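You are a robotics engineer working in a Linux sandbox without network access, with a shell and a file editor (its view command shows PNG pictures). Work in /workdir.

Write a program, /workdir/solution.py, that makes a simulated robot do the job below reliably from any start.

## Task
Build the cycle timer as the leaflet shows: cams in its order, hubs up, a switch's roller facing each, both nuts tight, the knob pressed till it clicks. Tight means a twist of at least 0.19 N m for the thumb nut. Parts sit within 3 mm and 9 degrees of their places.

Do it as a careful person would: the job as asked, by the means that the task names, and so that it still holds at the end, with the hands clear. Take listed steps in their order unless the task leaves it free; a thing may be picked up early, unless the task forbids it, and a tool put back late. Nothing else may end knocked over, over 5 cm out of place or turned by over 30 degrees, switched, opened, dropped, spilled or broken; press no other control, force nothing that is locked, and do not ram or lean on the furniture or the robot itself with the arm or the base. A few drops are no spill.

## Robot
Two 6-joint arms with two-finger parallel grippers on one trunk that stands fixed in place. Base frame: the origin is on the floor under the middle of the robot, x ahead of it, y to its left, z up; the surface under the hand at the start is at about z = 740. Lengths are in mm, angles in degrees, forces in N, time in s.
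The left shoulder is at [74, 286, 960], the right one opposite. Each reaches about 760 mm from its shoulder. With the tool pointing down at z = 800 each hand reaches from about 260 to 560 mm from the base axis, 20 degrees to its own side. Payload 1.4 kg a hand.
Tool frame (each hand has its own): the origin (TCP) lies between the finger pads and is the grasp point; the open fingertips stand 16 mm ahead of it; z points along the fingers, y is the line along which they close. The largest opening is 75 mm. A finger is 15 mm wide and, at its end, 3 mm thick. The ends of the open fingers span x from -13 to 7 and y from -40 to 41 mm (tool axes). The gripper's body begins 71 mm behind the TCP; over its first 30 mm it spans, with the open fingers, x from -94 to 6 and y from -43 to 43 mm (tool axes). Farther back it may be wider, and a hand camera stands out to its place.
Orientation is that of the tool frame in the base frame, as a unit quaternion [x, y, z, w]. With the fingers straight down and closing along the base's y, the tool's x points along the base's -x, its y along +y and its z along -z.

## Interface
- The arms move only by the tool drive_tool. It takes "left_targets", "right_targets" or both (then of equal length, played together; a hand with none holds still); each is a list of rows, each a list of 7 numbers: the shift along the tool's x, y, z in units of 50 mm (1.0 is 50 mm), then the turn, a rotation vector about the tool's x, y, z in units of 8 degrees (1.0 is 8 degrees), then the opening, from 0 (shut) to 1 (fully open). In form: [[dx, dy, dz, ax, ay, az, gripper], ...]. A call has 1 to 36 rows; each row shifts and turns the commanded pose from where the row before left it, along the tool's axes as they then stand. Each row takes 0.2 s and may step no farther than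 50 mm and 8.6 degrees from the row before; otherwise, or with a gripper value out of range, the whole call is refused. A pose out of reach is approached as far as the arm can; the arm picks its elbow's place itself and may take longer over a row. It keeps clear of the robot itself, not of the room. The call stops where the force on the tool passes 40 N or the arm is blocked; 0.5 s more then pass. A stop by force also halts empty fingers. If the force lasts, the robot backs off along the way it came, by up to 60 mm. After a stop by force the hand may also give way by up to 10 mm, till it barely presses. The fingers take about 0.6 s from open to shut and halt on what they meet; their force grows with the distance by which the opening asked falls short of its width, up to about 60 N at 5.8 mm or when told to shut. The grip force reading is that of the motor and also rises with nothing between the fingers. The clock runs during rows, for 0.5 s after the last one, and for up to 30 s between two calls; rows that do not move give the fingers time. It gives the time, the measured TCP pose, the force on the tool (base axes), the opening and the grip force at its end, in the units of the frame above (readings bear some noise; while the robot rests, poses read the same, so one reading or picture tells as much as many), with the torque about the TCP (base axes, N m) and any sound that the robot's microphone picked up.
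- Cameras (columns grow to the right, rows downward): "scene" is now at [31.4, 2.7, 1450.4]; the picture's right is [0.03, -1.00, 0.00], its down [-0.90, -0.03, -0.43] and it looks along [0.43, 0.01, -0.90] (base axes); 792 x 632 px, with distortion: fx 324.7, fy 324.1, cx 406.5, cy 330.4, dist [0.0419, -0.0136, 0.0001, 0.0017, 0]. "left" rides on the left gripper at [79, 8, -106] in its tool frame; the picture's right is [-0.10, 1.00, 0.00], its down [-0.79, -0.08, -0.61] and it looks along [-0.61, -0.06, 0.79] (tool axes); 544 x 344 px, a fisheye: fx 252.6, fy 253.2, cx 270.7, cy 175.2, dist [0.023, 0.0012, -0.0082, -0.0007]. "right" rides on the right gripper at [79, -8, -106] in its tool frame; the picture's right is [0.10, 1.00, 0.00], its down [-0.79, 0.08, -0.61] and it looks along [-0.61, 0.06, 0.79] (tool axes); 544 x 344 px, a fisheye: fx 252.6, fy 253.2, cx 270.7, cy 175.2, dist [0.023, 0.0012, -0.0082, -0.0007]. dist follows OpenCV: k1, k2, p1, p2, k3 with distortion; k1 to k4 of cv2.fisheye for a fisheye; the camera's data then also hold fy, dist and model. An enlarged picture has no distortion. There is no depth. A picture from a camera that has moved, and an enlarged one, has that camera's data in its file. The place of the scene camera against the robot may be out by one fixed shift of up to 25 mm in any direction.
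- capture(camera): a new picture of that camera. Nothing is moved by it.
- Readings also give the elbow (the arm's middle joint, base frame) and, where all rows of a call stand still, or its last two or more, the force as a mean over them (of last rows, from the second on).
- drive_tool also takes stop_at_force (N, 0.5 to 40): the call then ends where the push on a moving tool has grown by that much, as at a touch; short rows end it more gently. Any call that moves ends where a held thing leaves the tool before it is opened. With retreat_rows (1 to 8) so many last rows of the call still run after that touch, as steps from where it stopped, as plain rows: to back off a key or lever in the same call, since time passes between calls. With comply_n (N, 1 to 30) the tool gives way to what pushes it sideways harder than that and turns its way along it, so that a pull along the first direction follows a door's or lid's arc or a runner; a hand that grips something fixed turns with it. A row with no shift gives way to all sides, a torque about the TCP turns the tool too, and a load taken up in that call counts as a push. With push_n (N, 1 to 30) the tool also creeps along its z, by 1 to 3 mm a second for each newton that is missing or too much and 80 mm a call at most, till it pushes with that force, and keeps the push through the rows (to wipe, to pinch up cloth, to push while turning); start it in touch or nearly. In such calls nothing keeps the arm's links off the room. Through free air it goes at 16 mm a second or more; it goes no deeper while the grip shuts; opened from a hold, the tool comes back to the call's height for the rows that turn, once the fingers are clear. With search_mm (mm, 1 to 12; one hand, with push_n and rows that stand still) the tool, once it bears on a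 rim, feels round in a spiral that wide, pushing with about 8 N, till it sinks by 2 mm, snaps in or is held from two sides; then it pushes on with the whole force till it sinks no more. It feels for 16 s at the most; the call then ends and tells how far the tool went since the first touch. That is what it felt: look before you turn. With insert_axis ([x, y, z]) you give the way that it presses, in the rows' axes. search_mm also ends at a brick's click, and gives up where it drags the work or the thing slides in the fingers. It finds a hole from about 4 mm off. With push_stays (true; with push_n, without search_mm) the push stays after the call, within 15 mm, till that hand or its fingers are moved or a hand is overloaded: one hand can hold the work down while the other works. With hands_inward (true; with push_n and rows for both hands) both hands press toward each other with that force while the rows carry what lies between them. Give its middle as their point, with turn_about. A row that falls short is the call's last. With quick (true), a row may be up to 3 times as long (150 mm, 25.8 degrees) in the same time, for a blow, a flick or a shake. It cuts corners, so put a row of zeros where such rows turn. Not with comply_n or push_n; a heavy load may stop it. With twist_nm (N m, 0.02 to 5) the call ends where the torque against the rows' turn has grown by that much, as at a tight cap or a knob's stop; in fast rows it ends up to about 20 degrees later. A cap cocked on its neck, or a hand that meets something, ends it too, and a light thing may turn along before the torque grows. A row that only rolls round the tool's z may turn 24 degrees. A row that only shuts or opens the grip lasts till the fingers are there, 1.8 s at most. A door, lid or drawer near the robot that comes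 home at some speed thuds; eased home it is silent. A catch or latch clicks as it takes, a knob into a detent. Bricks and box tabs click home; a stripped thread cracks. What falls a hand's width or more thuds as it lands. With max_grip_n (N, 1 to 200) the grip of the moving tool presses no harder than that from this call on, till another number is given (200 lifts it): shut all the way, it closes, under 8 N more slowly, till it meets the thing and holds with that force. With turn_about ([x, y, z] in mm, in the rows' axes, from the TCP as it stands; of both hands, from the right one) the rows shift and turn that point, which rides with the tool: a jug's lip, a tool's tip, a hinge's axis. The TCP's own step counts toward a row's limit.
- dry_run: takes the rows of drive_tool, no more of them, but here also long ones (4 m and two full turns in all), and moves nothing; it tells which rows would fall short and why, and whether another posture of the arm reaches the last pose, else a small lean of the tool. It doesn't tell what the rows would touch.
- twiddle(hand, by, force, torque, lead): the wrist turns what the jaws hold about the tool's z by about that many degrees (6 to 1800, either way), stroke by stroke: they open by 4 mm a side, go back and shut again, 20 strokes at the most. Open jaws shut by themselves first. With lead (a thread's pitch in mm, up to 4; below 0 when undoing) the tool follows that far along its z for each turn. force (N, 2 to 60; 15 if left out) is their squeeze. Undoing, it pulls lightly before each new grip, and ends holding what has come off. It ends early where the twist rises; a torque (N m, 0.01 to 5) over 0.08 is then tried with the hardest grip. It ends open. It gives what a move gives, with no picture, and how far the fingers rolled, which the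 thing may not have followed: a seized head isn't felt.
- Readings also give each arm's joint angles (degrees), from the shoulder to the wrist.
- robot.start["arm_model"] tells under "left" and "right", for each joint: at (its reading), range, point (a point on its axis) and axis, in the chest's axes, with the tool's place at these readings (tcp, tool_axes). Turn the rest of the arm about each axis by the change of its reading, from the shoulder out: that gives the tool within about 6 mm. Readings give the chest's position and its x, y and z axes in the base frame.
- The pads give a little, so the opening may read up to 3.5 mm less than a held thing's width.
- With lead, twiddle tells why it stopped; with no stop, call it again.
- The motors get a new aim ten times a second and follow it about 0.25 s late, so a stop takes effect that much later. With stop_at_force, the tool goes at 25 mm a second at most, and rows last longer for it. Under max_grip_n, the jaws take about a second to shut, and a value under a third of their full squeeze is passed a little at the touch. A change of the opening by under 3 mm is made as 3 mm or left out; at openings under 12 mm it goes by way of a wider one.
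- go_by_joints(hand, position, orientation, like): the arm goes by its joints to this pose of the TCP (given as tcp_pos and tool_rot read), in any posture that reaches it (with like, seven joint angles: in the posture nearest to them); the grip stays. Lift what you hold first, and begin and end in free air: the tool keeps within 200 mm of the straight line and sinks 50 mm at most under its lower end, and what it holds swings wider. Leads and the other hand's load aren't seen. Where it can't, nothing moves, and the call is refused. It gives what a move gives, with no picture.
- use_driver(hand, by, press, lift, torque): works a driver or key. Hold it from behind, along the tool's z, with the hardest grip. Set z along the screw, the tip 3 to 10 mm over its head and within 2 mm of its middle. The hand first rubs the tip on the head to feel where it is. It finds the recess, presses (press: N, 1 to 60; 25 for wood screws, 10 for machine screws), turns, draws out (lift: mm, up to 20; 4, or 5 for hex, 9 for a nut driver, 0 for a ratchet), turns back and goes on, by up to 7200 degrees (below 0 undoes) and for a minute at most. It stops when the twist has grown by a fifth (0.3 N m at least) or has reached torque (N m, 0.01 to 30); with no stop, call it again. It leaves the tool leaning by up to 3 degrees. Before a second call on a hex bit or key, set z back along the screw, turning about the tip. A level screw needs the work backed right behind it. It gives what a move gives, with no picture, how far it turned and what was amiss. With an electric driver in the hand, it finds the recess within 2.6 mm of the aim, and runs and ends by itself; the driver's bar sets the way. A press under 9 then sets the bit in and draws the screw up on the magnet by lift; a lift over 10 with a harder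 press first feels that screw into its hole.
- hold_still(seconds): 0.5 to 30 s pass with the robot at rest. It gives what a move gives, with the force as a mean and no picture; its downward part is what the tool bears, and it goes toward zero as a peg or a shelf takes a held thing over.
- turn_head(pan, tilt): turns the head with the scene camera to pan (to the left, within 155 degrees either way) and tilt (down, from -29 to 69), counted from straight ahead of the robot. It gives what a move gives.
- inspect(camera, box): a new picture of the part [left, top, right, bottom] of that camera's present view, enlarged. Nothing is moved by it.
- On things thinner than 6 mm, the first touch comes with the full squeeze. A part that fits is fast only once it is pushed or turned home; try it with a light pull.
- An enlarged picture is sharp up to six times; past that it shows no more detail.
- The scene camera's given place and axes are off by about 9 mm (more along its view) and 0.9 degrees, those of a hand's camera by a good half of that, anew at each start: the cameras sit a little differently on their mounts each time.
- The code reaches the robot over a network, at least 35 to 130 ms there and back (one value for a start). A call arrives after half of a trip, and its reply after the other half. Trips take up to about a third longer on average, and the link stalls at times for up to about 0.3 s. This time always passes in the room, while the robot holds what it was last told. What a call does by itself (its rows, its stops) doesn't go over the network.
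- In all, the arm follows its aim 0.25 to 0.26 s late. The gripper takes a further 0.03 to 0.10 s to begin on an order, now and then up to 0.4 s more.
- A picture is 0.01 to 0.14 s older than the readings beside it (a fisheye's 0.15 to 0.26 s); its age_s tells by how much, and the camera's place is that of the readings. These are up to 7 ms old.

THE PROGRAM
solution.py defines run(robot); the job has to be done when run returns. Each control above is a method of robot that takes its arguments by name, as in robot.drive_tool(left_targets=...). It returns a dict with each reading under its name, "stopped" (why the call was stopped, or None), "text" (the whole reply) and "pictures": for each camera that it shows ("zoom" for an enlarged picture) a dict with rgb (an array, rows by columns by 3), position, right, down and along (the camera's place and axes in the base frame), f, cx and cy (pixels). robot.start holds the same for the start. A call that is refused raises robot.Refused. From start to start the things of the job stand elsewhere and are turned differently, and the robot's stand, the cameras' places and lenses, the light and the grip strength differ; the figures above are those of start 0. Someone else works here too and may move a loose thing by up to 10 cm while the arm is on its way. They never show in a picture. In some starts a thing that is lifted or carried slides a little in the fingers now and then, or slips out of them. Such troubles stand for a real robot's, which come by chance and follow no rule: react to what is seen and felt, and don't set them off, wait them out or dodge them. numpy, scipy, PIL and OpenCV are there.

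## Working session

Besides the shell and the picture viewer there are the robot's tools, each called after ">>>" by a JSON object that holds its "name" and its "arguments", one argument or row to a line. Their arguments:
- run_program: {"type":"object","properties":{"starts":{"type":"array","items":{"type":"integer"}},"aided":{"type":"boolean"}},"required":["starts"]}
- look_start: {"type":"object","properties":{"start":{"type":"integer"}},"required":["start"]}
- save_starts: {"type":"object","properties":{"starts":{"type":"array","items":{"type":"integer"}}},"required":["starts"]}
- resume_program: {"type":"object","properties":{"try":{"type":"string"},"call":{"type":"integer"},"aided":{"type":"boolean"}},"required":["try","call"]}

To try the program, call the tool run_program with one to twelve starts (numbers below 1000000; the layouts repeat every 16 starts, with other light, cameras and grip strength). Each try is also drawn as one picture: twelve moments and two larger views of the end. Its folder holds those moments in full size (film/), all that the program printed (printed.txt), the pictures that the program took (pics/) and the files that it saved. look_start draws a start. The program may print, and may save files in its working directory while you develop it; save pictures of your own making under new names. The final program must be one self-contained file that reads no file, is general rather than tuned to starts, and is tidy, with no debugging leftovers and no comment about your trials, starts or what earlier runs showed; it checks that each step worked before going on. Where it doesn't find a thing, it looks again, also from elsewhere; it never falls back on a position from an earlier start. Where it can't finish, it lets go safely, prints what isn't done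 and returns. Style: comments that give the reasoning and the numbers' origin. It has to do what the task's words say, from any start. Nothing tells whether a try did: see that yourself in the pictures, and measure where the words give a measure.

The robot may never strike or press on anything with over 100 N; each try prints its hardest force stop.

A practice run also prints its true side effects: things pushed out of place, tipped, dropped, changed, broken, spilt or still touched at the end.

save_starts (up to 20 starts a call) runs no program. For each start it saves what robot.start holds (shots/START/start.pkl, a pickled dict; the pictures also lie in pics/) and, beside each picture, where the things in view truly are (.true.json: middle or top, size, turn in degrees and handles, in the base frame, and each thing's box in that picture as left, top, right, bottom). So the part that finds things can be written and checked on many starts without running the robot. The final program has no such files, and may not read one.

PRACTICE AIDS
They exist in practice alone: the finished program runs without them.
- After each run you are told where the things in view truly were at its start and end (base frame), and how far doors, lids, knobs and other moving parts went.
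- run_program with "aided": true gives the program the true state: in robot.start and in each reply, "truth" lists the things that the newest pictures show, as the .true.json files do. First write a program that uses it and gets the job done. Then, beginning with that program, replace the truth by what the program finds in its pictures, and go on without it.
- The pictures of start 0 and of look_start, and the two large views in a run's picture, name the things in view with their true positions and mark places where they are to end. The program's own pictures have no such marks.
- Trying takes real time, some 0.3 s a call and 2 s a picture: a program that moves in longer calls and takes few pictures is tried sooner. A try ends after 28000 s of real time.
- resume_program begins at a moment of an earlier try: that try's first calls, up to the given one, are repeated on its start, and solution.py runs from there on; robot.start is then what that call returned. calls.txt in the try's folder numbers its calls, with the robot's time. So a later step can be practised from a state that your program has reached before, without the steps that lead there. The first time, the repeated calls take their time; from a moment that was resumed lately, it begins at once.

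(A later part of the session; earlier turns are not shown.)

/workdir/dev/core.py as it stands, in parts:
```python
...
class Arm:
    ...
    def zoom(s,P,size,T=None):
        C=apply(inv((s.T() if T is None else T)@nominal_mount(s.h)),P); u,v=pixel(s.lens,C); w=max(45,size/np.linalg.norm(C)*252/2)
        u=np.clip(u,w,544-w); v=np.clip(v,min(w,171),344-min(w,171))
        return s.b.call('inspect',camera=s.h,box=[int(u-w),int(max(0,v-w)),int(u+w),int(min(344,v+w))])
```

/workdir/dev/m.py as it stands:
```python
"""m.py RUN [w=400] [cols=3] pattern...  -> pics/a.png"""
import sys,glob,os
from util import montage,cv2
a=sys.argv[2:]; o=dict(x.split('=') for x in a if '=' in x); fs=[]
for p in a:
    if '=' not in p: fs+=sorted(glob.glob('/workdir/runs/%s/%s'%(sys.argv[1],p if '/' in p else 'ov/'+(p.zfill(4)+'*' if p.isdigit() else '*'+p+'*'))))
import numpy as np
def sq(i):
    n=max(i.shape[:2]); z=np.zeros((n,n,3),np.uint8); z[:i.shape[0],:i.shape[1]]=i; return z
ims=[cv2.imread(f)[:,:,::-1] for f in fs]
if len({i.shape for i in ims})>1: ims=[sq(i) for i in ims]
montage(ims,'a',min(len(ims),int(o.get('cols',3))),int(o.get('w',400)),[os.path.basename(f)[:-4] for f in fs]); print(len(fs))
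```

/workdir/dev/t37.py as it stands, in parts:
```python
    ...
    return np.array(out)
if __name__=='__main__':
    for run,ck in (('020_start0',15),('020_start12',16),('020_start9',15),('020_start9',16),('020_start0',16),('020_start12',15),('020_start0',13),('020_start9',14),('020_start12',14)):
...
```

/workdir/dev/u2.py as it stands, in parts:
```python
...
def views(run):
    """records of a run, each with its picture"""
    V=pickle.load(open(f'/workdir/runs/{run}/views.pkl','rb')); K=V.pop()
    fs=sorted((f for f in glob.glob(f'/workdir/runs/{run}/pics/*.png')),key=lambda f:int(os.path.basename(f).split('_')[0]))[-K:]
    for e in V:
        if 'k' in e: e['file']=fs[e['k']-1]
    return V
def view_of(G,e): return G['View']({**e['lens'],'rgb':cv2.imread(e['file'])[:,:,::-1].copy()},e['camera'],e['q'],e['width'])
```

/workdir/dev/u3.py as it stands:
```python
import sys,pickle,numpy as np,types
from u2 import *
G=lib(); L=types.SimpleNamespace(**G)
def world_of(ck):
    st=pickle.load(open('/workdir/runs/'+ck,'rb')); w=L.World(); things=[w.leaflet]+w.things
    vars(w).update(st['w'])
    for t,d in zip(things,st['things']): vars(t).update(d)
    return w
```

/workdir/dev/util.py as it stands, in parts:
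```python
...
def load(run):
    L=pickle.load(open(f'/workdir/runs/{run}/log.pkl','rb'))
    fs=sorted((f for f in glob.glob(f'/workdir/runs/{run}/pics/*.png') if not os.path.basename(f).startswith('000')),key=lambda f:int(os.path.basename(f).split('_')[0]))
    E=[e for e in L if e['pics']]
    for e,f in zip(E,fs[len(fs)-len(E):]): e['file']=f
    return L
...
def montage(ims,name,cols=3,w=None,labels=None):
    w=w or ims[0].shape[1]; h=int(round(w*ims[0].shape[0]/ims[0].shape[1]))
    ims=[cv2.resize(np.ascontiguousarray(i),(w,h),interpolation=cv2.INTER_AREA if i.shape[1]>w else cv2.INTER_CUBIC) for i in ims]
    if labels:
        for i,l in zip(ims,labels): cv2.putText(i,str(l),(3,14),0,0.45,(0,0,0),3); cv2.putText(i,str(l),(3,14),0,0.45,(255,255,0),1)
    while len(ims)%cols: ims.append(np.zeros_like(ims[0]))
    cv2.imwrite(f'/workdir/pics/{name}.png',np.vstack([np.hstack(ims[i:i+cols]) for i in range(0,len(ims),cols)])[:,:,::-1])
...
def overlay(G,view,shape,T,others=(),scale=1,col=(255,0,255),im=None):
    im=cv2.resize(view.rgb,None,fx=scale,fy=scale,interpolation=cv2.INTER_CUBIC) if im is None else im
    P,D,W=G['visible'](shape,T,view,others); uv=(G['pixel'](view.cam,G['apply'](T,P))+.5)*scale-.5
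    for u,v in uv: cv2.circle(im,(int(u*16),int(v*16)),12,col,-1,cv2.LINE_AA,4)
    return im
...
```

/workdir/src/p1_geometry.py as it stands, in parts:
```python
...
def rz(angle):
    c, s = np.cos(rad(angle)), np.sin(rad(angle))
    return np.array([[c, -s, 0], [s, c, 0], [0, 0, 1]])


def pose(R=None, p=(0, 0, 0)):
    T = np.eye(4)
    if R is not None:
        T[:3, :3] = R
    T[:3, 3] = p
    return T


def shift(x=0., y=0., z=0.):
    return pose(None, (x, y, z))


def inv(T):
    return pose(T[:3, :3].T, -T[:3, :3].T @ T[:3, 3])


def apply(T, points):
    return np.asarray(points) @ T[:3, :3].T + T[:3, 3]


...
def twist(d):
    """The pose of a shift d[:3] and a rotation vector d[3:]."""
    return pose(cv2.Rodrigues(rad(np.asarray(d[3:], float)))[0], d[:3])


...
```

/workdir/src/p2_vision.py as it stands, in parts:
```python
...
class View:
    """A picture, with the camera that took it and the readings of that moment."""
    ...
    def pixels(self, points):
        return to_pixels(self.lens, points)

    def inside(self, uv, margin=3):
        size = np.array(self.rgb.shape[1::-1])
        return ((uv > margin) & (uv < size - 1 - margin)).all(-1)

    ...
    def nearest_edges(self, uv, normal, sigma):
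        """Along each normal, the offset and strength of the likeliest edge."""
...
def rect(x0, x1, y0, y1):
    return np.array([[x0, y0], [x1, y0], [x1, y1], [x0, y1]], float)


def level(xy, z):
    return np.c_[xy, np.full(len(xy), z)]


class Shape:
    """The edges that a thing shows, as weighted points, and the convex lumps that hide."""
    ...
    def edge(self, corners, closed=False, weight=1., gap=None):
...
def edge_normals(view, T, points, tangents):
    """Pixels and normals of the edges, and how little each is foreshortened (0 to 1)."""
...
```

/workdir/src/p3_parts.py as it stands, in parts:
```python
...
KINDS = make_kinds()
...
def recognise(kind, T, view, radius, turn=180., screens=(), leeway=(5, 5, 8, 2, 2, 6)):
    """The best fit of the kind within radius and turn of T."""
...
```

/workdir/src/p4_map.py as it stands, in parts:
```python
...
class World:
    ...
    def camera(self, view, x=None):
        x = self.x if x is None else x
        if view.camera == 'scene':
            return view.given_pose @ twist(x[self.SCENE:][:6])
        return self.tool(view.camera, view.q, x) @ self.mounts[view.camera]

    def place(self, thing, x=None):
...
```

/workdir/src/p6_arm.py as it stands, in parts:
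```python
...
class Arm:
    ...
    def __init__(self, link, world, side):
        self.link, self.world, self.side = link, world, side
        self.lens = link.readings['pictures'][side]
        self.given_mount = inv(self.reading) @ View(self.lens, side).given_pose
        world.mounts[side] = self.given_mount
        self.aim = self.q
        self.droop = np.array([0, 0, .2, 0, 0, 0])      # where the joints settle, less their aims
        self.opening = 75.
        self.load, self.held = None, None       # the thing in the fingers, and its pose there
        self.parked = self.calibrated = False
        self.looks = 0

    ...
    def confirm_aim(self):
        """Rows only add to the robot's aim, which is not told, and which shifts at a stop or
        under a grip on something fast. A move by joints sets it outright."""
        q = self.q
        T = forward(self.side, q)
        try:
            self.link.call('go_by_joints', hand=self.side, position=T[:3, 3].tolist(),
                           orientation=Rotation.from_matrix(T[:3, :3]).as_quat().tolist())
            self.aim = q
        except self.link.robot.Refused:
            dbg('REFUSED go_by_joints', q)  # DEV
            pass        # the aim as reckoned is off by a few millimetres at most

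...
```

>>> {"name": "run_program", "arguments": {
  "starts": [0,2,11,14]
}}

```text
start 0: the program ran to its end; ended at 87 s after 43 calls; force stops 0; side effects: none; picture: runs/021_start0/film.png
truly, at the start (base frame, mm): timer frame middle [448.0, 14.0, 799.0], turned 131.0 degrees; ratchet wheel middle [318.0, 16.0, 744.0], turned -158.0 degrees; switch spacer middle [571.0, -214.0, 744.0], turned 139.0 degrees; blue cam middle [278.0, 90.0, 745.0], turned -17.0 degrees; micro switch middle [483.0, -384.0, 745.0], turned 2.0 degrees; green cam middle [467.0, 185.0, 745.0], turned 134.0 degrees; micro switch middle [648.0, -400.0, 745.0], turned -89.0 degrees; yellow cam middle [196.0, 8.0, 745.0], turned -48.0 degrees; micro switch middle [483.0, -217.0, 745.0], turned -71.0 degrees; red cam middle [363.0, 112.0, 745.0], turned 26.0 degrees; micro switch middle [451.0, -298.0, 745.0], turned 66.0 degrees; white cam middle [366.0, 253.0, 745.0], turned 134.0 degrees; micro switch middle [614.0, -288.0, 745.0], turned 174.0 degrees; top plate middle [635.0, -162.0, 753.0], turned -63.0 degrees; cycle dial middle [195.0, 238.0, 744.0], turned -60.0 degrees; thumb nut middle [579.0, -22.0, 748.0], turned 22.0 degrees
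truly, at the end (base frame, mm): timer frame middle [448.0, 14.0, 799.0], turned 131.0 degrees; ratchet wheel middle [318.0, 16.0, 744.0], turned -158.0 degrees; switch spacer middle [571.0, -214.0, 744.0], turned 139.0 degrees; blue cam middle [278.0, 90.0, 745.0], turned -17.0 degrees; micro switch middle [483.0, -384.0, 745.0], turned 2.0 degrees; green cam middle [467.0, 185.0, 745.0], turned 134.0 degrees; micro switch middle [585.0, -381.0, 745.0], turned -96.0 degrees; yellow cam middle [196.0, 8.0, 745.0], turned -48.0 degrees; micro switch middle [483.0, -217.0, 745.0], turned -71.0 degrees; red cam middle [363.0, 112.0, 745.0], turned 26.0 degrees; micro switch middle [451.0, -298.0, 745.0], turned 66.0 degrees; white cam middle [366.0, 253.0, 745.0], turned 134.0 degrees; micro switch middle [614.0, -288.0, 745.0], turned 174.0 degrees; top plate middle [635.0, -162.0, 753.0], turned -63.0 degrees; cycle dial middle [195.0, 238.0, 744.0], turned -60.0 degrees; thumb nut middle [579.0, -22.0, 748.0], turned 22.0 degrees
The cycle timer is built.
steps left 0 sim 87 real 161 cpu 33

start 2: the program ran to its end; ended at 36 s after 12 calls; force stops 0; side effects: none; picture: runs/021_start2/film.png
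truly, at the start (base frame, mm): timer frame middle [514.0, 145.0, 799.0], turned 96.0 degrees; ratchet wheel middle [332.0, 66.0, 744.0], turned 143.0 degrees; switch spacer middle [387.0, 215.0, 744.0], turned -54.0 degrees; blue cam middle [641.0, 323.0, 745.0], turned -126.0 degrees; micro switch middle [465.0, -19.0, 745.0], turned 66.0 degrees; green cam middle [619.0, 75.0, 745.0], turned 31.0 degrees; micro switch middle [285.0, -12.0, 745.0], turned -116.0 degrees; yellow cam middle [611.0, 447.0, 745.0], turned -142.0 degrees; micro switch middle [362.0, -151.0, 745.0], turned -82.0 degrees; red cam middle [685.0, 154.0, 745.0], turned -71.0 degrees; micro switch middle [390.0, -282.0, 745.0], turned -17.0 degrees; white cam middle [585.0, 281.0, 745.0], turned -118.0 degrees; micro switch middle [492.0, -232.0, 745.0], turned 100.0 degrees; top plate middle [561.0, -101.0, 753.0], turned -117.0 degrees; cycle dial middle [763.0, 210.0, 744.0], turned 24.0 degrees; thumb nut middle [408.0, 25.0, 748.0], turned 77.0 degrees
truly, at the end (base frame, mm): timer frame middle [514.0, 145.0, 799.0], turned 96.0 degrees; ratchet wheel middle [332.0, 66.0, 744.0], turned 143.0 degrees; switch spacer middle [387.0, 215.0, 744.0], turned -54.0 degrees; blue cam middle [641.0, 323.0, 745.0], turned -126.0 degrees; micro switch middle [465.0, -19.0, 745.0], turned 66.0 degrees; green cam middle [619.0, 75.0, 745.0], turned 31.0 degrees; micro switch middle [285.0, -12.0, 745.0], turned -116.0 degrees; yellow cam middle [611.0, 447.0, 745.0], turned -142.0 degrees; micro switch middle [362.0, -151.0, 745.0], turned -82.0 degrees; red cam middle [685.0, 154.0, 745.0], turned -71.0 degrees; micro switch middle [390.0, -282.0, 745.0], turned -17.0 degrees; white cam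 middle [585.0, 281.0, 745.0], turned -118.0 degrees; micro switch middle [492.0, -232.0, 745.0], turned 100.0 degrees; top plate middle [561.0, -101.0, 753.0], turned -117.0 degrees; cycle dial middle [763.0, 210.0, 744.0], turned 24.0 degrees; thumb nut middle [408.0, 25.0, 748.0], turned 77.0 degrees
Stopped, because the dial is out of reach. Not done: spacer, ratchet wheel, switch, blue cam, switch, green cam, switch, yellow cam, switch, red cam, switch, white cam, top plate, thumb nut, thumb nut, dial, knob.
steps left 17 sim 7 real 86 cpu 29

start 11: the program ran to its end; ended at 247 s after 149 calls; force stops 0; side effects: none; picture: runs/021_start11/film.png
truly, at the start (base frame, mm): timer frame middle [376.0, 258.0, 799.0], turned -48.0 degrees; ratchet wheel middle [195.0, 192.0, 744.0], turned -50.0 degrees; switch spacer middle [544.0, 79.0, 744.0], turned -134.0 degrees; blue cam middle [306.0, 403.0, 745.0], turned -173.0 degrees; micro switch middle [405.0, 401.0, 745.0], turned 177.0 degrees; green cam middle [222.0, 385.0, 745.0], turned -102.0 degrees; micro switch middle [374.0, 68.0, 745.0], turned -78.0 degrees; yellow cam middle [280.0, 204.0, 745.0], turned -1.0 degrees; micro switch middle [239.0, 122.0, 745.0], turned 57.0 degrees; red cam middle [495.0, 342.0, 745.0], turned 158.0 degrees; micro switch middle [571.0, -99.0, 745.0], turned 33.0 degrees; white cam middle [210.0, 581.0, 745.0], turned -115.0 degrees; micro switch middle [637.0, 8.0, 745.0], turned 94.0 degrees; top plate middle [613.0, 196.0, 753.0], turned -52.0 degrees; cycle dial middle [169.0, 451.0, 744.0], turned -63.0 degrees; thumb nut middle [336.0, 148.0, 748.0], turned -87.0 degrees
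truly, at the end (base frame, mm): timer frame middle [376.0, 258.0, 799.0], turned -48.0 degrees; ratchet wheel middle [195.0, 192.0, 744.0], turned -50.0 degrees; switch spacer middle [544.0, 79.0, 744.0], turned -134.0 degrees; blue cam middle [306.0, 403.0, 745.0], turned -173.0 degrees; micro switch middle [405.0, 401.0, 745.0], turned 177.0 degrees; green cam middle [222.0, 385.0, 745.0], turned -102.0 degrees; micro switch middle [374.0, 68.0, 745.0], turned -78.0 degrees; yellow cam middle [280.0, 204.0, 745.0], turned -1.0 degrees; micro switch middle [239.0, 122.0, 745.0], turned 57.0 degrees; red cam middle [495.0, 342.0, 745.0], turned 158.0 degrees; micro switch middle [571.0, -99.0, 745.0], turned 33.0 degrees; white cam middle [210.0, 581.0, 745.0], turned -115.0 degrees; micro switch middle [637.0, 8.0, 745.0], turned 94.0 degrees; top plate middle [613.0, 196.0, 753.0], turned -52.0 degrees; cycle dial middle [169.0, 451.0, 744.0], turned -63.0 degrees; thumb nut middle [336.0, 148.0, 748.0], turned -87.0 degrees
Stopped, because the knob was not found. Not done: spacer, ratchet wheel, switch, blue cam, switch, green cam, switch, yellow cam, switch, red cam, switch, white cam, top plate, thumb nut, thumb nut, dial, knob.
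steps left 17 sim 247 real 352 cpu 35

start 14: the program ran to its end; ended at 118 s after 62 calls; force stops 0; side effects: none; picture: runs/021_start14/film.png
truly, at the start (base frame, mm): timer frame middle [393.0, 104.0, 799.0], turned 21.0 degrees; ratchet wheel middle [270.0, 55.0, 744.0], turned -52.0 degrees; switch spacer middle [369.0, -186.0, 744.0], turned 105.0 degrees; blue cam middle [220.0, 144.0, 745.0], turned -29.0 degrees; micro switch middle [573.0, -223.0, 745.0], turned -179.0 degrees; green cam middle [369.0, 229.0, 745.0], turned -125.0 degrees; micro switch middle [400.0, -324.0, 745.0], turned -68.0 degrees; yellow cam middle [182.0, 202.0, 745.0], turned -59.0 degrees; micro switch middle [643.0, -107.0, 745.0], turned 94.0 degrees; red cam middle [301.0, 197.0, 745.0], turned 22.0 degrees; micro switch middle [323.0, -126.0, 745.0], turned -77.0 degrees; white cam middle [322.0, 316.0, 745.0], turned -67.0 degrees; micro switch middle [341.0, -39.0, 745.0], turned 119.0 degrees; top plate middle [482.0, -72.0, 753.0], turned -53.0 degrees; cycle dial middle [248.0, 355.0, 744.0], turned -72.0 degrees; thumb nut middle [516.0, -10.0, 748.0], turned -37.0 degrees
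truly, at the end (base frame, mm): timer frame middle [393.0, 104.0, 799.0], turned 21.0 degrees; ratchet wheel middle [270.0, 55.0, 744.0], turned -52.0 degrees; switch spacer middle [369.0, -186.0, 744.0], turned 105.0 degrees; blue cam middle [220.0, 144.0, 745.0], turned -29.0 degrees; micro switch middle [573.0, -223.0, 745.0], turned -179.0 degrees; green cam middle [369.0, 229.0, 745.0], turned -125.0 degrees; micro switch middle [400.0, -324.0, 745.0], turned -68.0 degrees; yellow cam middle [182.0, 202.0, 745.0], turned -59.0 degrees; micro switch middle [476.0, -213.0, 745.0], turned 107.0 degrees; red cam middle [301.0, 197.0, 745.0], turned 22.0 degrees; micro switch middle [323.0, -126.0, 745.0], turned -77.0 degrees; white cam middle [322.0, 316.0, 745.0], turned -67.0 degrees; micro switch middle [341.0, -39.0, 745.0], turned 119.0 degrees; top plate middle [482.0, -72.0, 753.0], turned -53.0 degrees; cycle dial middle [248.0, 355.0, 744.0], turned -72.0 degrees; thumb nut middle [516.0, -10.0, 748.0], turned -37.0 degrees
The cycle timer is built.
steps left 0 sim 118 real 199 cpu 30
```

```bash
cd /workdir && grep -E "spot dial" runs/021_start2/dbg.txt | cut -c1-120; grep -E "drag|found at|stroke" runs/021_start0/dbg.txt runs/021_start14/dbg.txt -h | cut -c1-140; grep -E "survey|spot (knob|dial|thumb)" runs/021_start11/dbg.txt | cut -c1-140; ls runs/021_start11/pics | tr '\n' ' ' | cut -c1-900; python3 dev/m.py 021_start11 cols=4 w=480 'pics/00[3-9]*' 'pics/01[0-9]*' 'pics/02[0-9]*'
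```

```text
  12    7.1 fit spot dial score 0.88 n 270 0.85 [775.04 196.58 739.08] 23.93
  12    7.6 drag switch right [ 665.49 -391.7 ] [-70.49  16.7 ] tilt 36
  28   61.8 drag switch right [ 653.21 -401.12] [-73.21  26.12] tilt 36
  35   72.2 stroke 1.59 [-0.1   1.17 -0.   -0.22 -0.   -0.02] aim 1.33 [-2.2, 0.6, 1.4]
  36   76.0 dragged [ 583.7  -381.96  765.97] [3.7, -1.3, 4.6]
  41   80.6 found at [ 588.39 -381.62]
  31   59.7 drag switch right [ 640.04 -109.64] [-180.04 -115.36] tilt 36
  53   97.8 stroke 1.56 [-0.07  0.2   0.21 -0.55  0.1   0.09] aim 2.09 [-3.9, -1.6, 3.3]
  55  106.8 dragged [ 452.69 -221.91  764.58] [2.0, 2.5, 3.3]
  60  111.2 found at [ 462.09 -217.39]
  12    8.0 fit spot thumb nut score 0.88 n 215 0.80 [347.24  -1.17 733.8 ] -0.06
  12    8.0 fit spot thumb nut score 0.85 n 214 0.79 [326.78 154.69 734.36] -0.01
  12    8.0 survey: missing ['ratchet wheel', 'dial', 'knob']
  28   54.2 fit spot dial score 0.98 n 172 0.89 [151.2  450.04 740.92] -64.48
  96  159.3 survey: missing ['knob']
000_left.json 000_left.png 000_right.json 000_right.png 000_scene.json 000_scene.png 004_scene.json 004_scene.png 005_zoom.json 005_zoom.png 006_scene.json 006_scene.png 007_zoom.json 007_zoom.png 008_zoom.json 008_zoom.png 009_zoom.json 009_zoom.png 011_zoom.json 011_zoom.png 012_zoom.json 012_zoom.png 014_zoom.json 014_zoom.png 015_zoom.json 015_zoom.png 020_zoom.json 020_zoom.png 021_zoom.json 021_zoom.png 024_zoom.json 024_zoom.png 028_zoom.json 028_zoom.png 032_zoom.json 032_zoom.png 036_zoom.json 036_zoom.png 039_zoom.json 039_zoom.png 043_zoom.json 043_zoom.png 050_zoom.json 050_zoom.png 051_zoom.json 051_zoom.png 055_zoom.json 055_zoom.png 059_zoom.json 059_zoom.png 062_zoom.json 062_zoom.png 066_zoom.json 066_zoom.png 072_zoom.json 072_zoom.png 076_zoom.json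 076_zoom.png 079_zoom.json 079_zoom.png 085_zoom.json 085_zoom.png 089_zoom.json 089_zoom.png 095_zoom.json 095_zoom.png 0Traceback (most recent call last):
  File "/workdir/dev/m.py", line 10, in <module>
    ims=[cv2.imread(f)[:,:,::-1] for f in fs]
         ~~~~~~~~~~~~~^^^^^^^^^^
TypeError: 'NoneType' object is not subscriptable
```

```bash
cd /workdir && python3 dev/m.py 021_start11 cols=4 w=460 'pics/009*.png' 'pics/028*.png' 'pics/03[269]*.png' 'pics/043*.png' 'pics/05[59]*.png'; python3 dev/m.py 021_start11 cols=4 w=460 'pics/009*.png' 'pics/028*.png' 'pics/03[269]*.png' 'pics/043*.png' 'pics/07[26]*.png'; grep -n "spot" runs/021_start11/dbg.txt | tail -3 | cut -c1-120
```

```text
8
8
31:  12    8.0 fit spot top plate score 0.60 n 392 0.57 [609.33 202.93 746.48] -52.60
48:  28   54.2 fit spot dial score 0.98 n 172 0.89 [151.2  450.04 740.92] -64.48
51:  31   57.9 fit spot ratchet wheel score 0.61 n 346 0.55 [179.64 192.66 740.26] -50.23
```

View /workdir/pics/a.png

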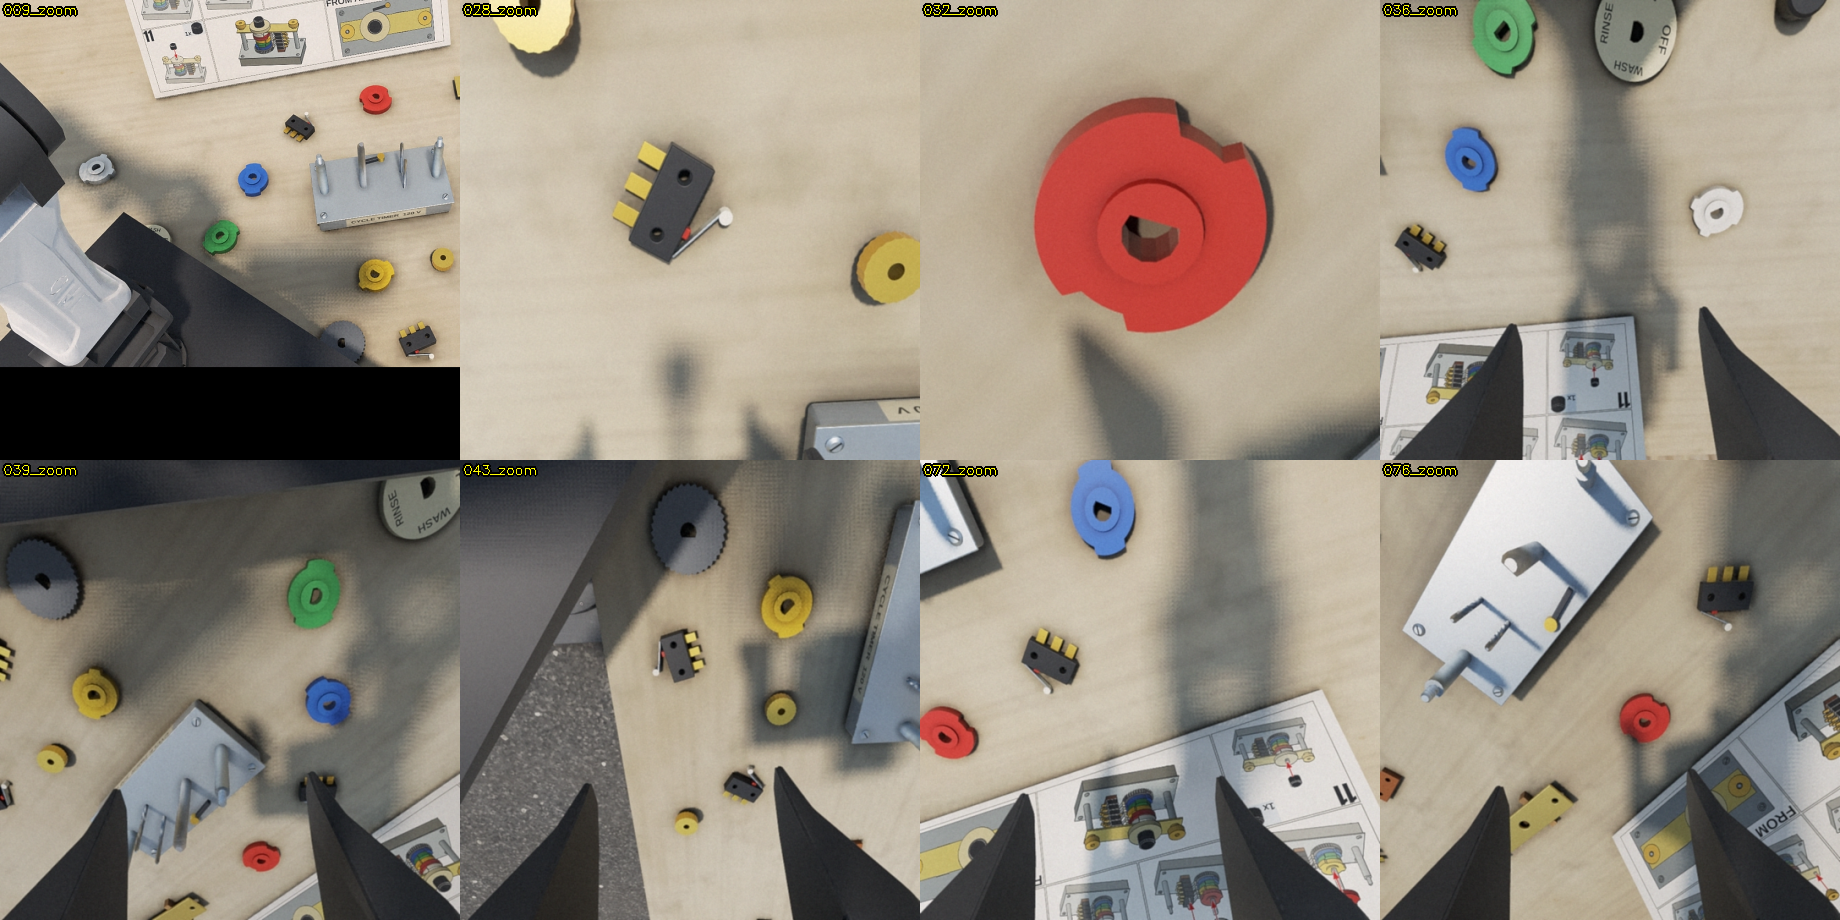

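```bash
cd /workdir/dev && cat > t40.py <<'E'
from u3 import *
LAY=pickle.load(open('layouts.pkl','rb'))
for run in sorted(glob.glob('/workdir/runs/01[45]*')+glob.glob('/workdir/runs/02*')):
    n=int(run.split('start')[1])%16; tr=[t for t in LAY[n] if 'frame' in t['name']][0]; s=''
    cks=sorted(glob.glob(run+'/ck*.pkl'))
    for ck in cks[:2]+cks[2::4]:
        w=world_of(ck[14:]); T=w.place(w.frame); s+=' %s'%np.r_[T[:2,3]-tr['centre'][:2],w.table-740].round().astype(int)
    print(run[14:],s,'sd',np.sqrt(np.diag(w.P)[w.frame.slot:][:2]).round(1))
E
python3 t40.py; grep -l -i platform *.py | head
```

```text
014_start1  [-17   1   0] [-1 -2 -3] [ 0 -2 -2] [ 1 -2 -1] sd [2.5 4.9]
014_start12  [10 14 -1] [ 0  3 -2] [ 0  3 -1] sd [1.9 2.5]
014_start3  [ 1  6 -1] sd [2.7 3.3]
014_start6  [-8 12  0] [-8 -1  0] [-4 -4 -2] [-3 -5 -2] sd [1.8 2.3]
015_start1  [-17   1   0] [ 1 -4 -4] [ 1 -3 -3] [ 1 -2 -1] [ 2  0 -2] sd [1.4 1.7]
015_start12  [10 14 -1] [ 0  3 -2] [ 0  4 -1] [ 0  4 -2] [-1  4 -3] sd [1.2 1.5]
015_start3  [ 1  8 -1] [ 1  7 -2] [ 0  8 -2] [ 1  9 -3] [ 1 11 -3] sd [1.4 1.7]
015_start6  [-8 12  0] [-9 -1  0] [-4 -4 -2] [-3 -5 -2] [-3 -5 -2] sd [1.7 2.2]
020_start0  [ 7 13  0] [-3  7  1] [-2  8  2] sd [1.7 2.2]
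020_start12  [10 14 -1] [-2  1 -1] [-1  0 -1] sd [1.8 2.4]
020_start4  [ 20 -14   0] sd [8.1 8.4]
020_start9  [-13  11   0] [ 0 -7 -2] [ 2 -9 -2] sd [1.8 2.1]
021_start0  [ 7 13  0] sd [8.1 8.1]
021_start11  [-15   4  -5] sd [2.9 3. ]
021_start14  [-3  0  0] sd [4.2 4.7]
021_start2  [ 10 -13   0] sd [8.2 8.2]
```

```bash
cd /workdir/dev && cat > t41.py <<'E'
from u3 import *
import json
from scipy.optimize import least_squares
def start(n):
    st=pickle.load(open(f'/workdir/shots/{n}/start.pkl','rb')); v=L.View(st['pictures']['scene'],'scene')
    d=json.load(open(f'/workdir/shots/{n}/pics/000_scene.true.json')); d=d if isinstance(d,list) else d['things']
    d=[t for t in d if 'frame' not in t['name'] and 'plate' not in t['name']]
    P=np.array([t['centre'] for t in d]); uv=np.array([[(t['box'][0]+t['box'][2])/2,(t['box'][1]+t['box'][3])/2] for t in d])
    r=least_squares(lambda x:np.r_[(v.pixels(L.apply(L.inv(v.given_pose@L.twist(x)),P))-uv).ravel()/.6,x/[12,12,15,1,1,1]],np.zeros(6),loss='soft_l1')
    return v,v.given_pose@L.twist(r.x),P,uv
if __name__=='__main__':
    ims=[]
    for n in (0,2,6,11):
        v,C,P,uv=start(n); s=L.Shape(0.,12.); s.edge(L.level(L.rect(-91,161,-451,451),856),True)
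        ims.append(overlay(G,v,s,L.inv(C))[300:])
    v=L.View({**json.load(open('/workdir/runs/021_start11/pics/039_zoom.json')),'rgb':cv2.imread('/workdir/runs/021_start11/pics/039_zoom.png')[:,:,::-1].copy()},'left')
    montage(ims,'a',2,792)
E
python3 t41.py
```

```text
Traceback (most recent call last):
  File "/workdir/dev/t41.py", line 14, in <module>
    v,C,P,uv=start(n); s=L.Shape(0.,12.); s.edge(L.level(L.rect(-91,161,-451,451),856),True)
             ~~~~~^^^
  File "/workdir/dev/t41.py", line 8, in start
    P=np.array([t['centre'] for t in d]); uv=np.array([[(t['box'][0]+t['box'][2])/2,(t['box'][1]+t['box'][3])/2] for t in d])
                                                         ~^^^^^^^
KeyError: 'box'
```

View /workdir/pics/a.png

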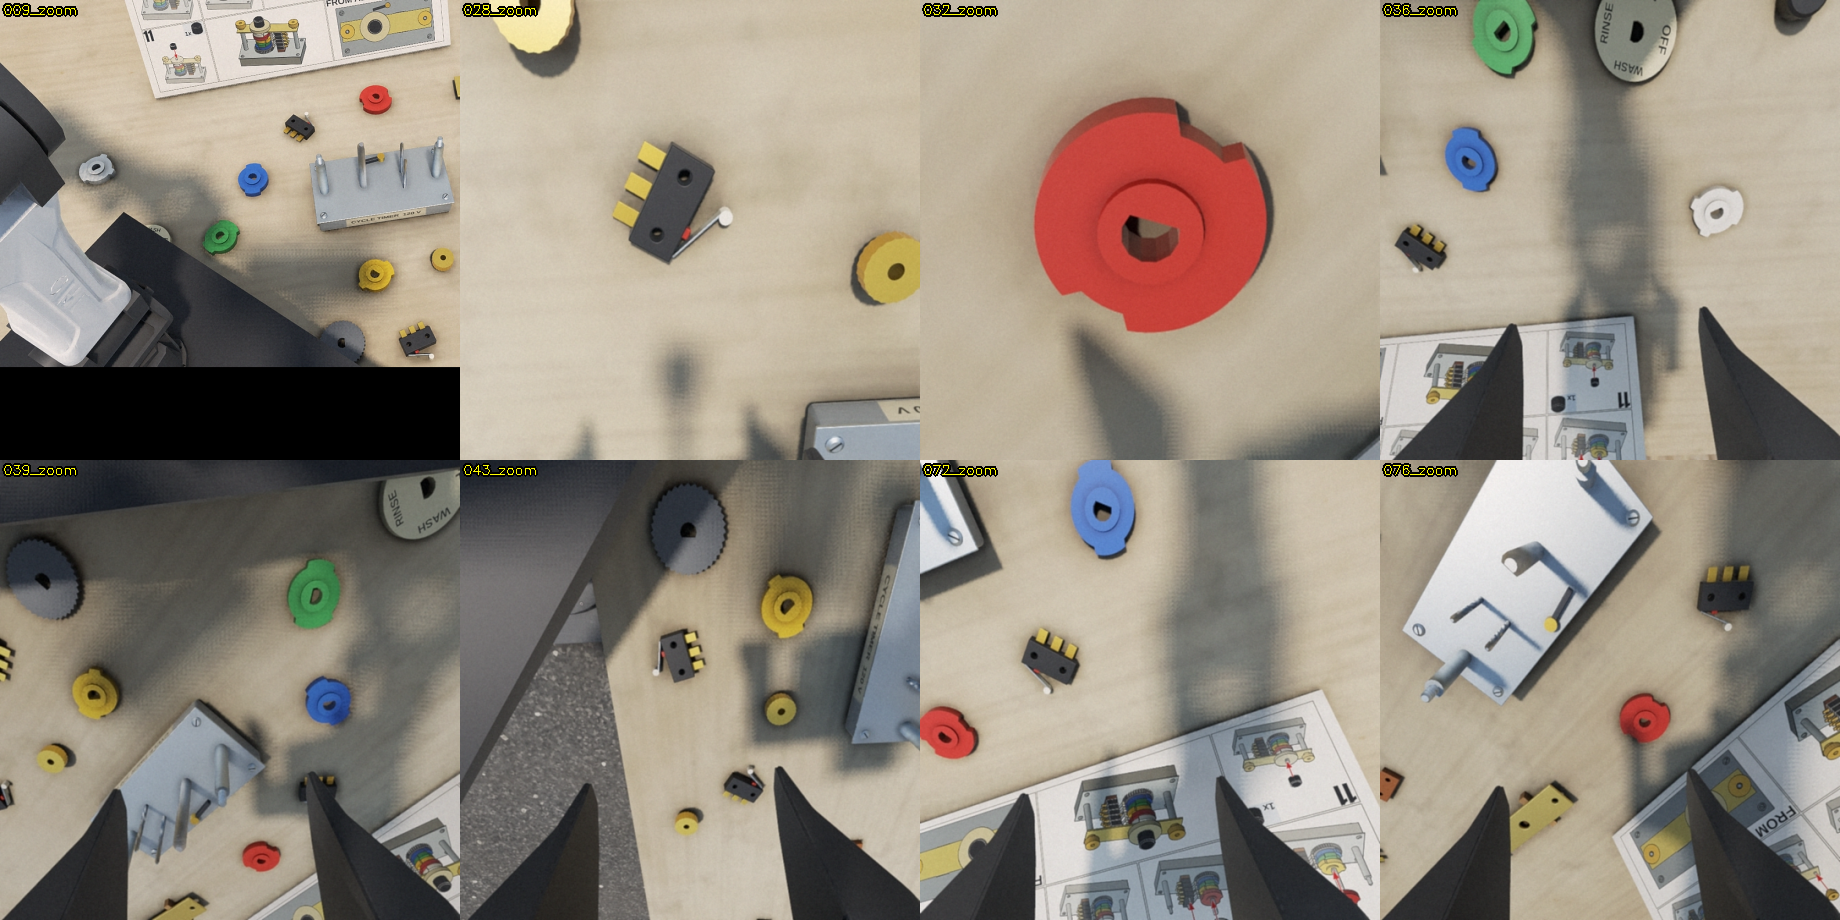

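```bash
cd /workdir/dev
python3 -c "
import json;d=json.load(open('/workdir/shots/0/pics/000_scene.true.json'));d=d if isinstance(d,list) else d['things'];print(d[1])"
```

```text
{'name': 'ratchet wheel', 'centre': [318.0, 16.0, 744.0], 'size': [50.0, 50.0, 8.0], 'yaw': -158.0, 'tilt': 0, 'foot_top_z': [740.0, 748.0], 'box': [392, 336, 415, 358]}
```

```bash
cd /workdir/dev && sed -i "s/d=\[t for t in d if 'frame'/d=[t for t in d if 'box' in t and 'frame'/" t41.py && python3 t41.py
```

```text
(no output)
```

View /workdir/pics/a.png

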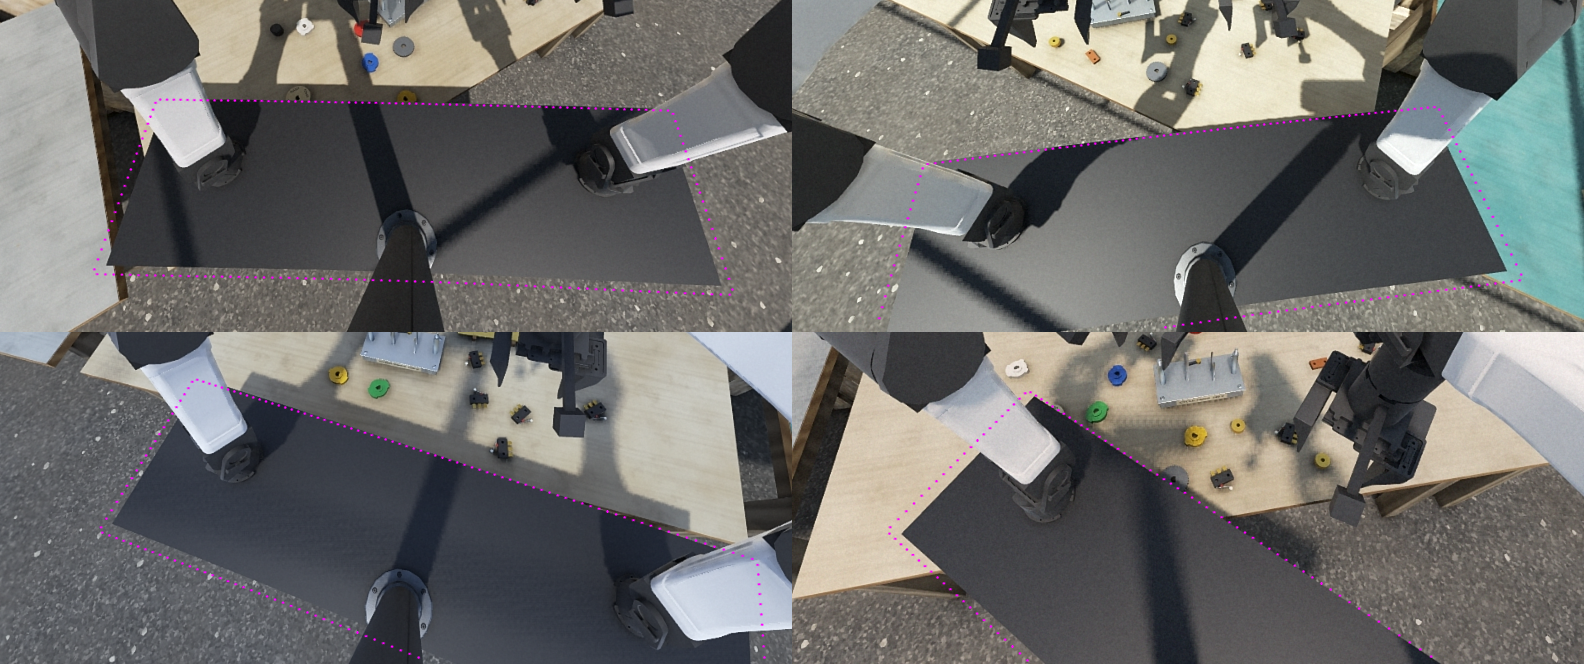

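```bash
cd /workdir/dev && cat > t42.py <<'E'
from t41 import *
def line(v,C,a,b,d,rng):
    s=L.Shape(0.,4.); s.edge([a,b]); r=[]
    for k in rng:
        uv,nm,f=L.edge_normals(v,L.inv(C),s.points+k*np.array(d),s.tangents); ok=v.inside(uv)
        if ok.sum()<10: r.append(0); continue
        o,st=v.nearest_edges(uv[ok],nm[ok],1.); r.append(np.mean(np.minimum(st/.5,1)*np.exp(-.5*(o/.6)**2)))
    return np.array(r)
R=np.arange(-14,14.1,.5); out=[]
for n in range(16):
    v,C,P,uv=start(n); row=[]
    for a,b,d in (([160,-330,856],[160,330,856],(1,0,0)),([-80,-400,856],[-80,400,856],(1,0,0)),([-70,440,856],[60,440,856],(0,1,0)),([-70,-440,856],[60,-440,856],(0,1,0))):
        r=line(v,C,a,b,d,R); row.append(R[r.argmax()] if r.max()>.3 else np.nan)
    out.append(row)
print(np.nanmean(out,0),np.nanstd(out,0))
LAY=pickle.load(open('layouts.pkl','rb'))
for run,n,fs in (('021_start11',11,('039',)),):
  w=world_of(run+'/ck00.pkl'); tr=[t for t in LAY[n] if 'frame' in t['name']][0]; F=L.pose(L.rz(tr['yaw']),[*tr['centre'][:2],770])
  for e in views(run):
    if e['name'] in('spot ratchet wheel',) and e['camera']!='scene':
        v=view_of(G,e); f=L.recognise(L.KINDS['frame'],L.inv(w.camera(v))@w.place(w.frame),v,15,10); C=F@L.inv(f.T); print(e['file'][-14:],f.score,C[:3,3],w.camera(v)[:3,3])
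        for z in range(826,900,6):
            x=31+129*(1450-z)/594; r=line(v,C,[x,200,z],[x,440,z],(1,0,0),np.arange(-30,30,.25)); print(z,round(x,1),np.arange(-30,30,.25)[r.argmax()],r.max().round(2))
E
python3 t42.py
```

```text
[ 3.03  0.05 -4.22  5.5 ] [1.49 1.94 2.71 3.2 ]
s/039_zoom.png 0.6227209899359377 [ 168.32  319.13 1055.87] [ 151.4   322.63 1050.61]
826 166.5 -3.25 0.76
832 165.2 -2.0 0.68
838 163.9 -0.5 0.81
844 162.6 1.0 0.83
850 161.3 2.5 0.75
856 160.0 3.75 0.67
862 158.7 5.25 0.78
868 157.4 6.75 0.82
874 156.1 8.25 0.71
880 154.8 9.5 0.62
886 153.5 11.0 0.79
892 152.2 12.5 0.8
898 150.9 14.0 0.69
```

```bash
cd /workdir/dev && cat > t43.py <<'E'
from t41 import *
LAY=pickle.load(open('layouts.pkl','rb')); ims=[]; lab=[]
for run,n,ck in (('020_start0',0,'ck16'),('020_start9',9,'ck16')):
  w=world_of(f'{run}/{ck}.pkl'); st=pickle.load(open(f'/workdir/runs/{run}/{ck}.pkl','rb')); tr=[t for t in LAY[n] if 'frame' in t['name']][0]
  corr=L.shift(*(np.r_[tr['centre'][:2],770]-w.place(w.frame)[:3,3])); c=[]
  for f in sorted(glob.glob(f'/workdir/runs/{run}/pics/*zoom.json')):
    j=json.load(open(f))
    if j['position'][2]>1300: continue
    v=L.View({**j,'rgb':np.zeros((544,544,3),np.uint8)},'left')
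    e=[e for e in views(run) if e.get('file')==f[:-4]+'png'] if 0 else None
    s=L.Shape(0.,10.); s.edge([[163,-430,856],[163,430,856]]); P=L.apply(L.inv(v.given_pose),s.points); k=(v.inside(v.pixels(P))&(P[:,2]>20)).sum()
    if k>8: c.append((abs(j['position'][0]-163),f,j))
  V={e['file']:e for e in views(run)}
  for d,f,j in sorted(c,key=lambda x:-x[0]):
    e=V.get(f[:-4]+'png')
    if e is None or len(ims)>=6 or lab and lab[-1].endswith(str(round(d/15))): continue
    v=view_of(G,e); C=corr@w.camera(v); im=None
    for z,x,col in ((856,163,(255,0,255)),(893,154.7,(0,255,0)),(826,163,(255,255,0))):
        s=L.Shape(0.,10.); s.edge([[x,-430,z],[x,430,z]]); im=overlay(G,v,s,L.inv(C),im=im,col=col)
    ims.append(im); lab.append(f'{run} {C[:3,3].round()} {round(d/15)}')
print(lab); montage(ims,'a',3,450,lab)
E
python3 t43.py
```

```text
['020_start0 [ 132.  266. 1055.] 2']
```

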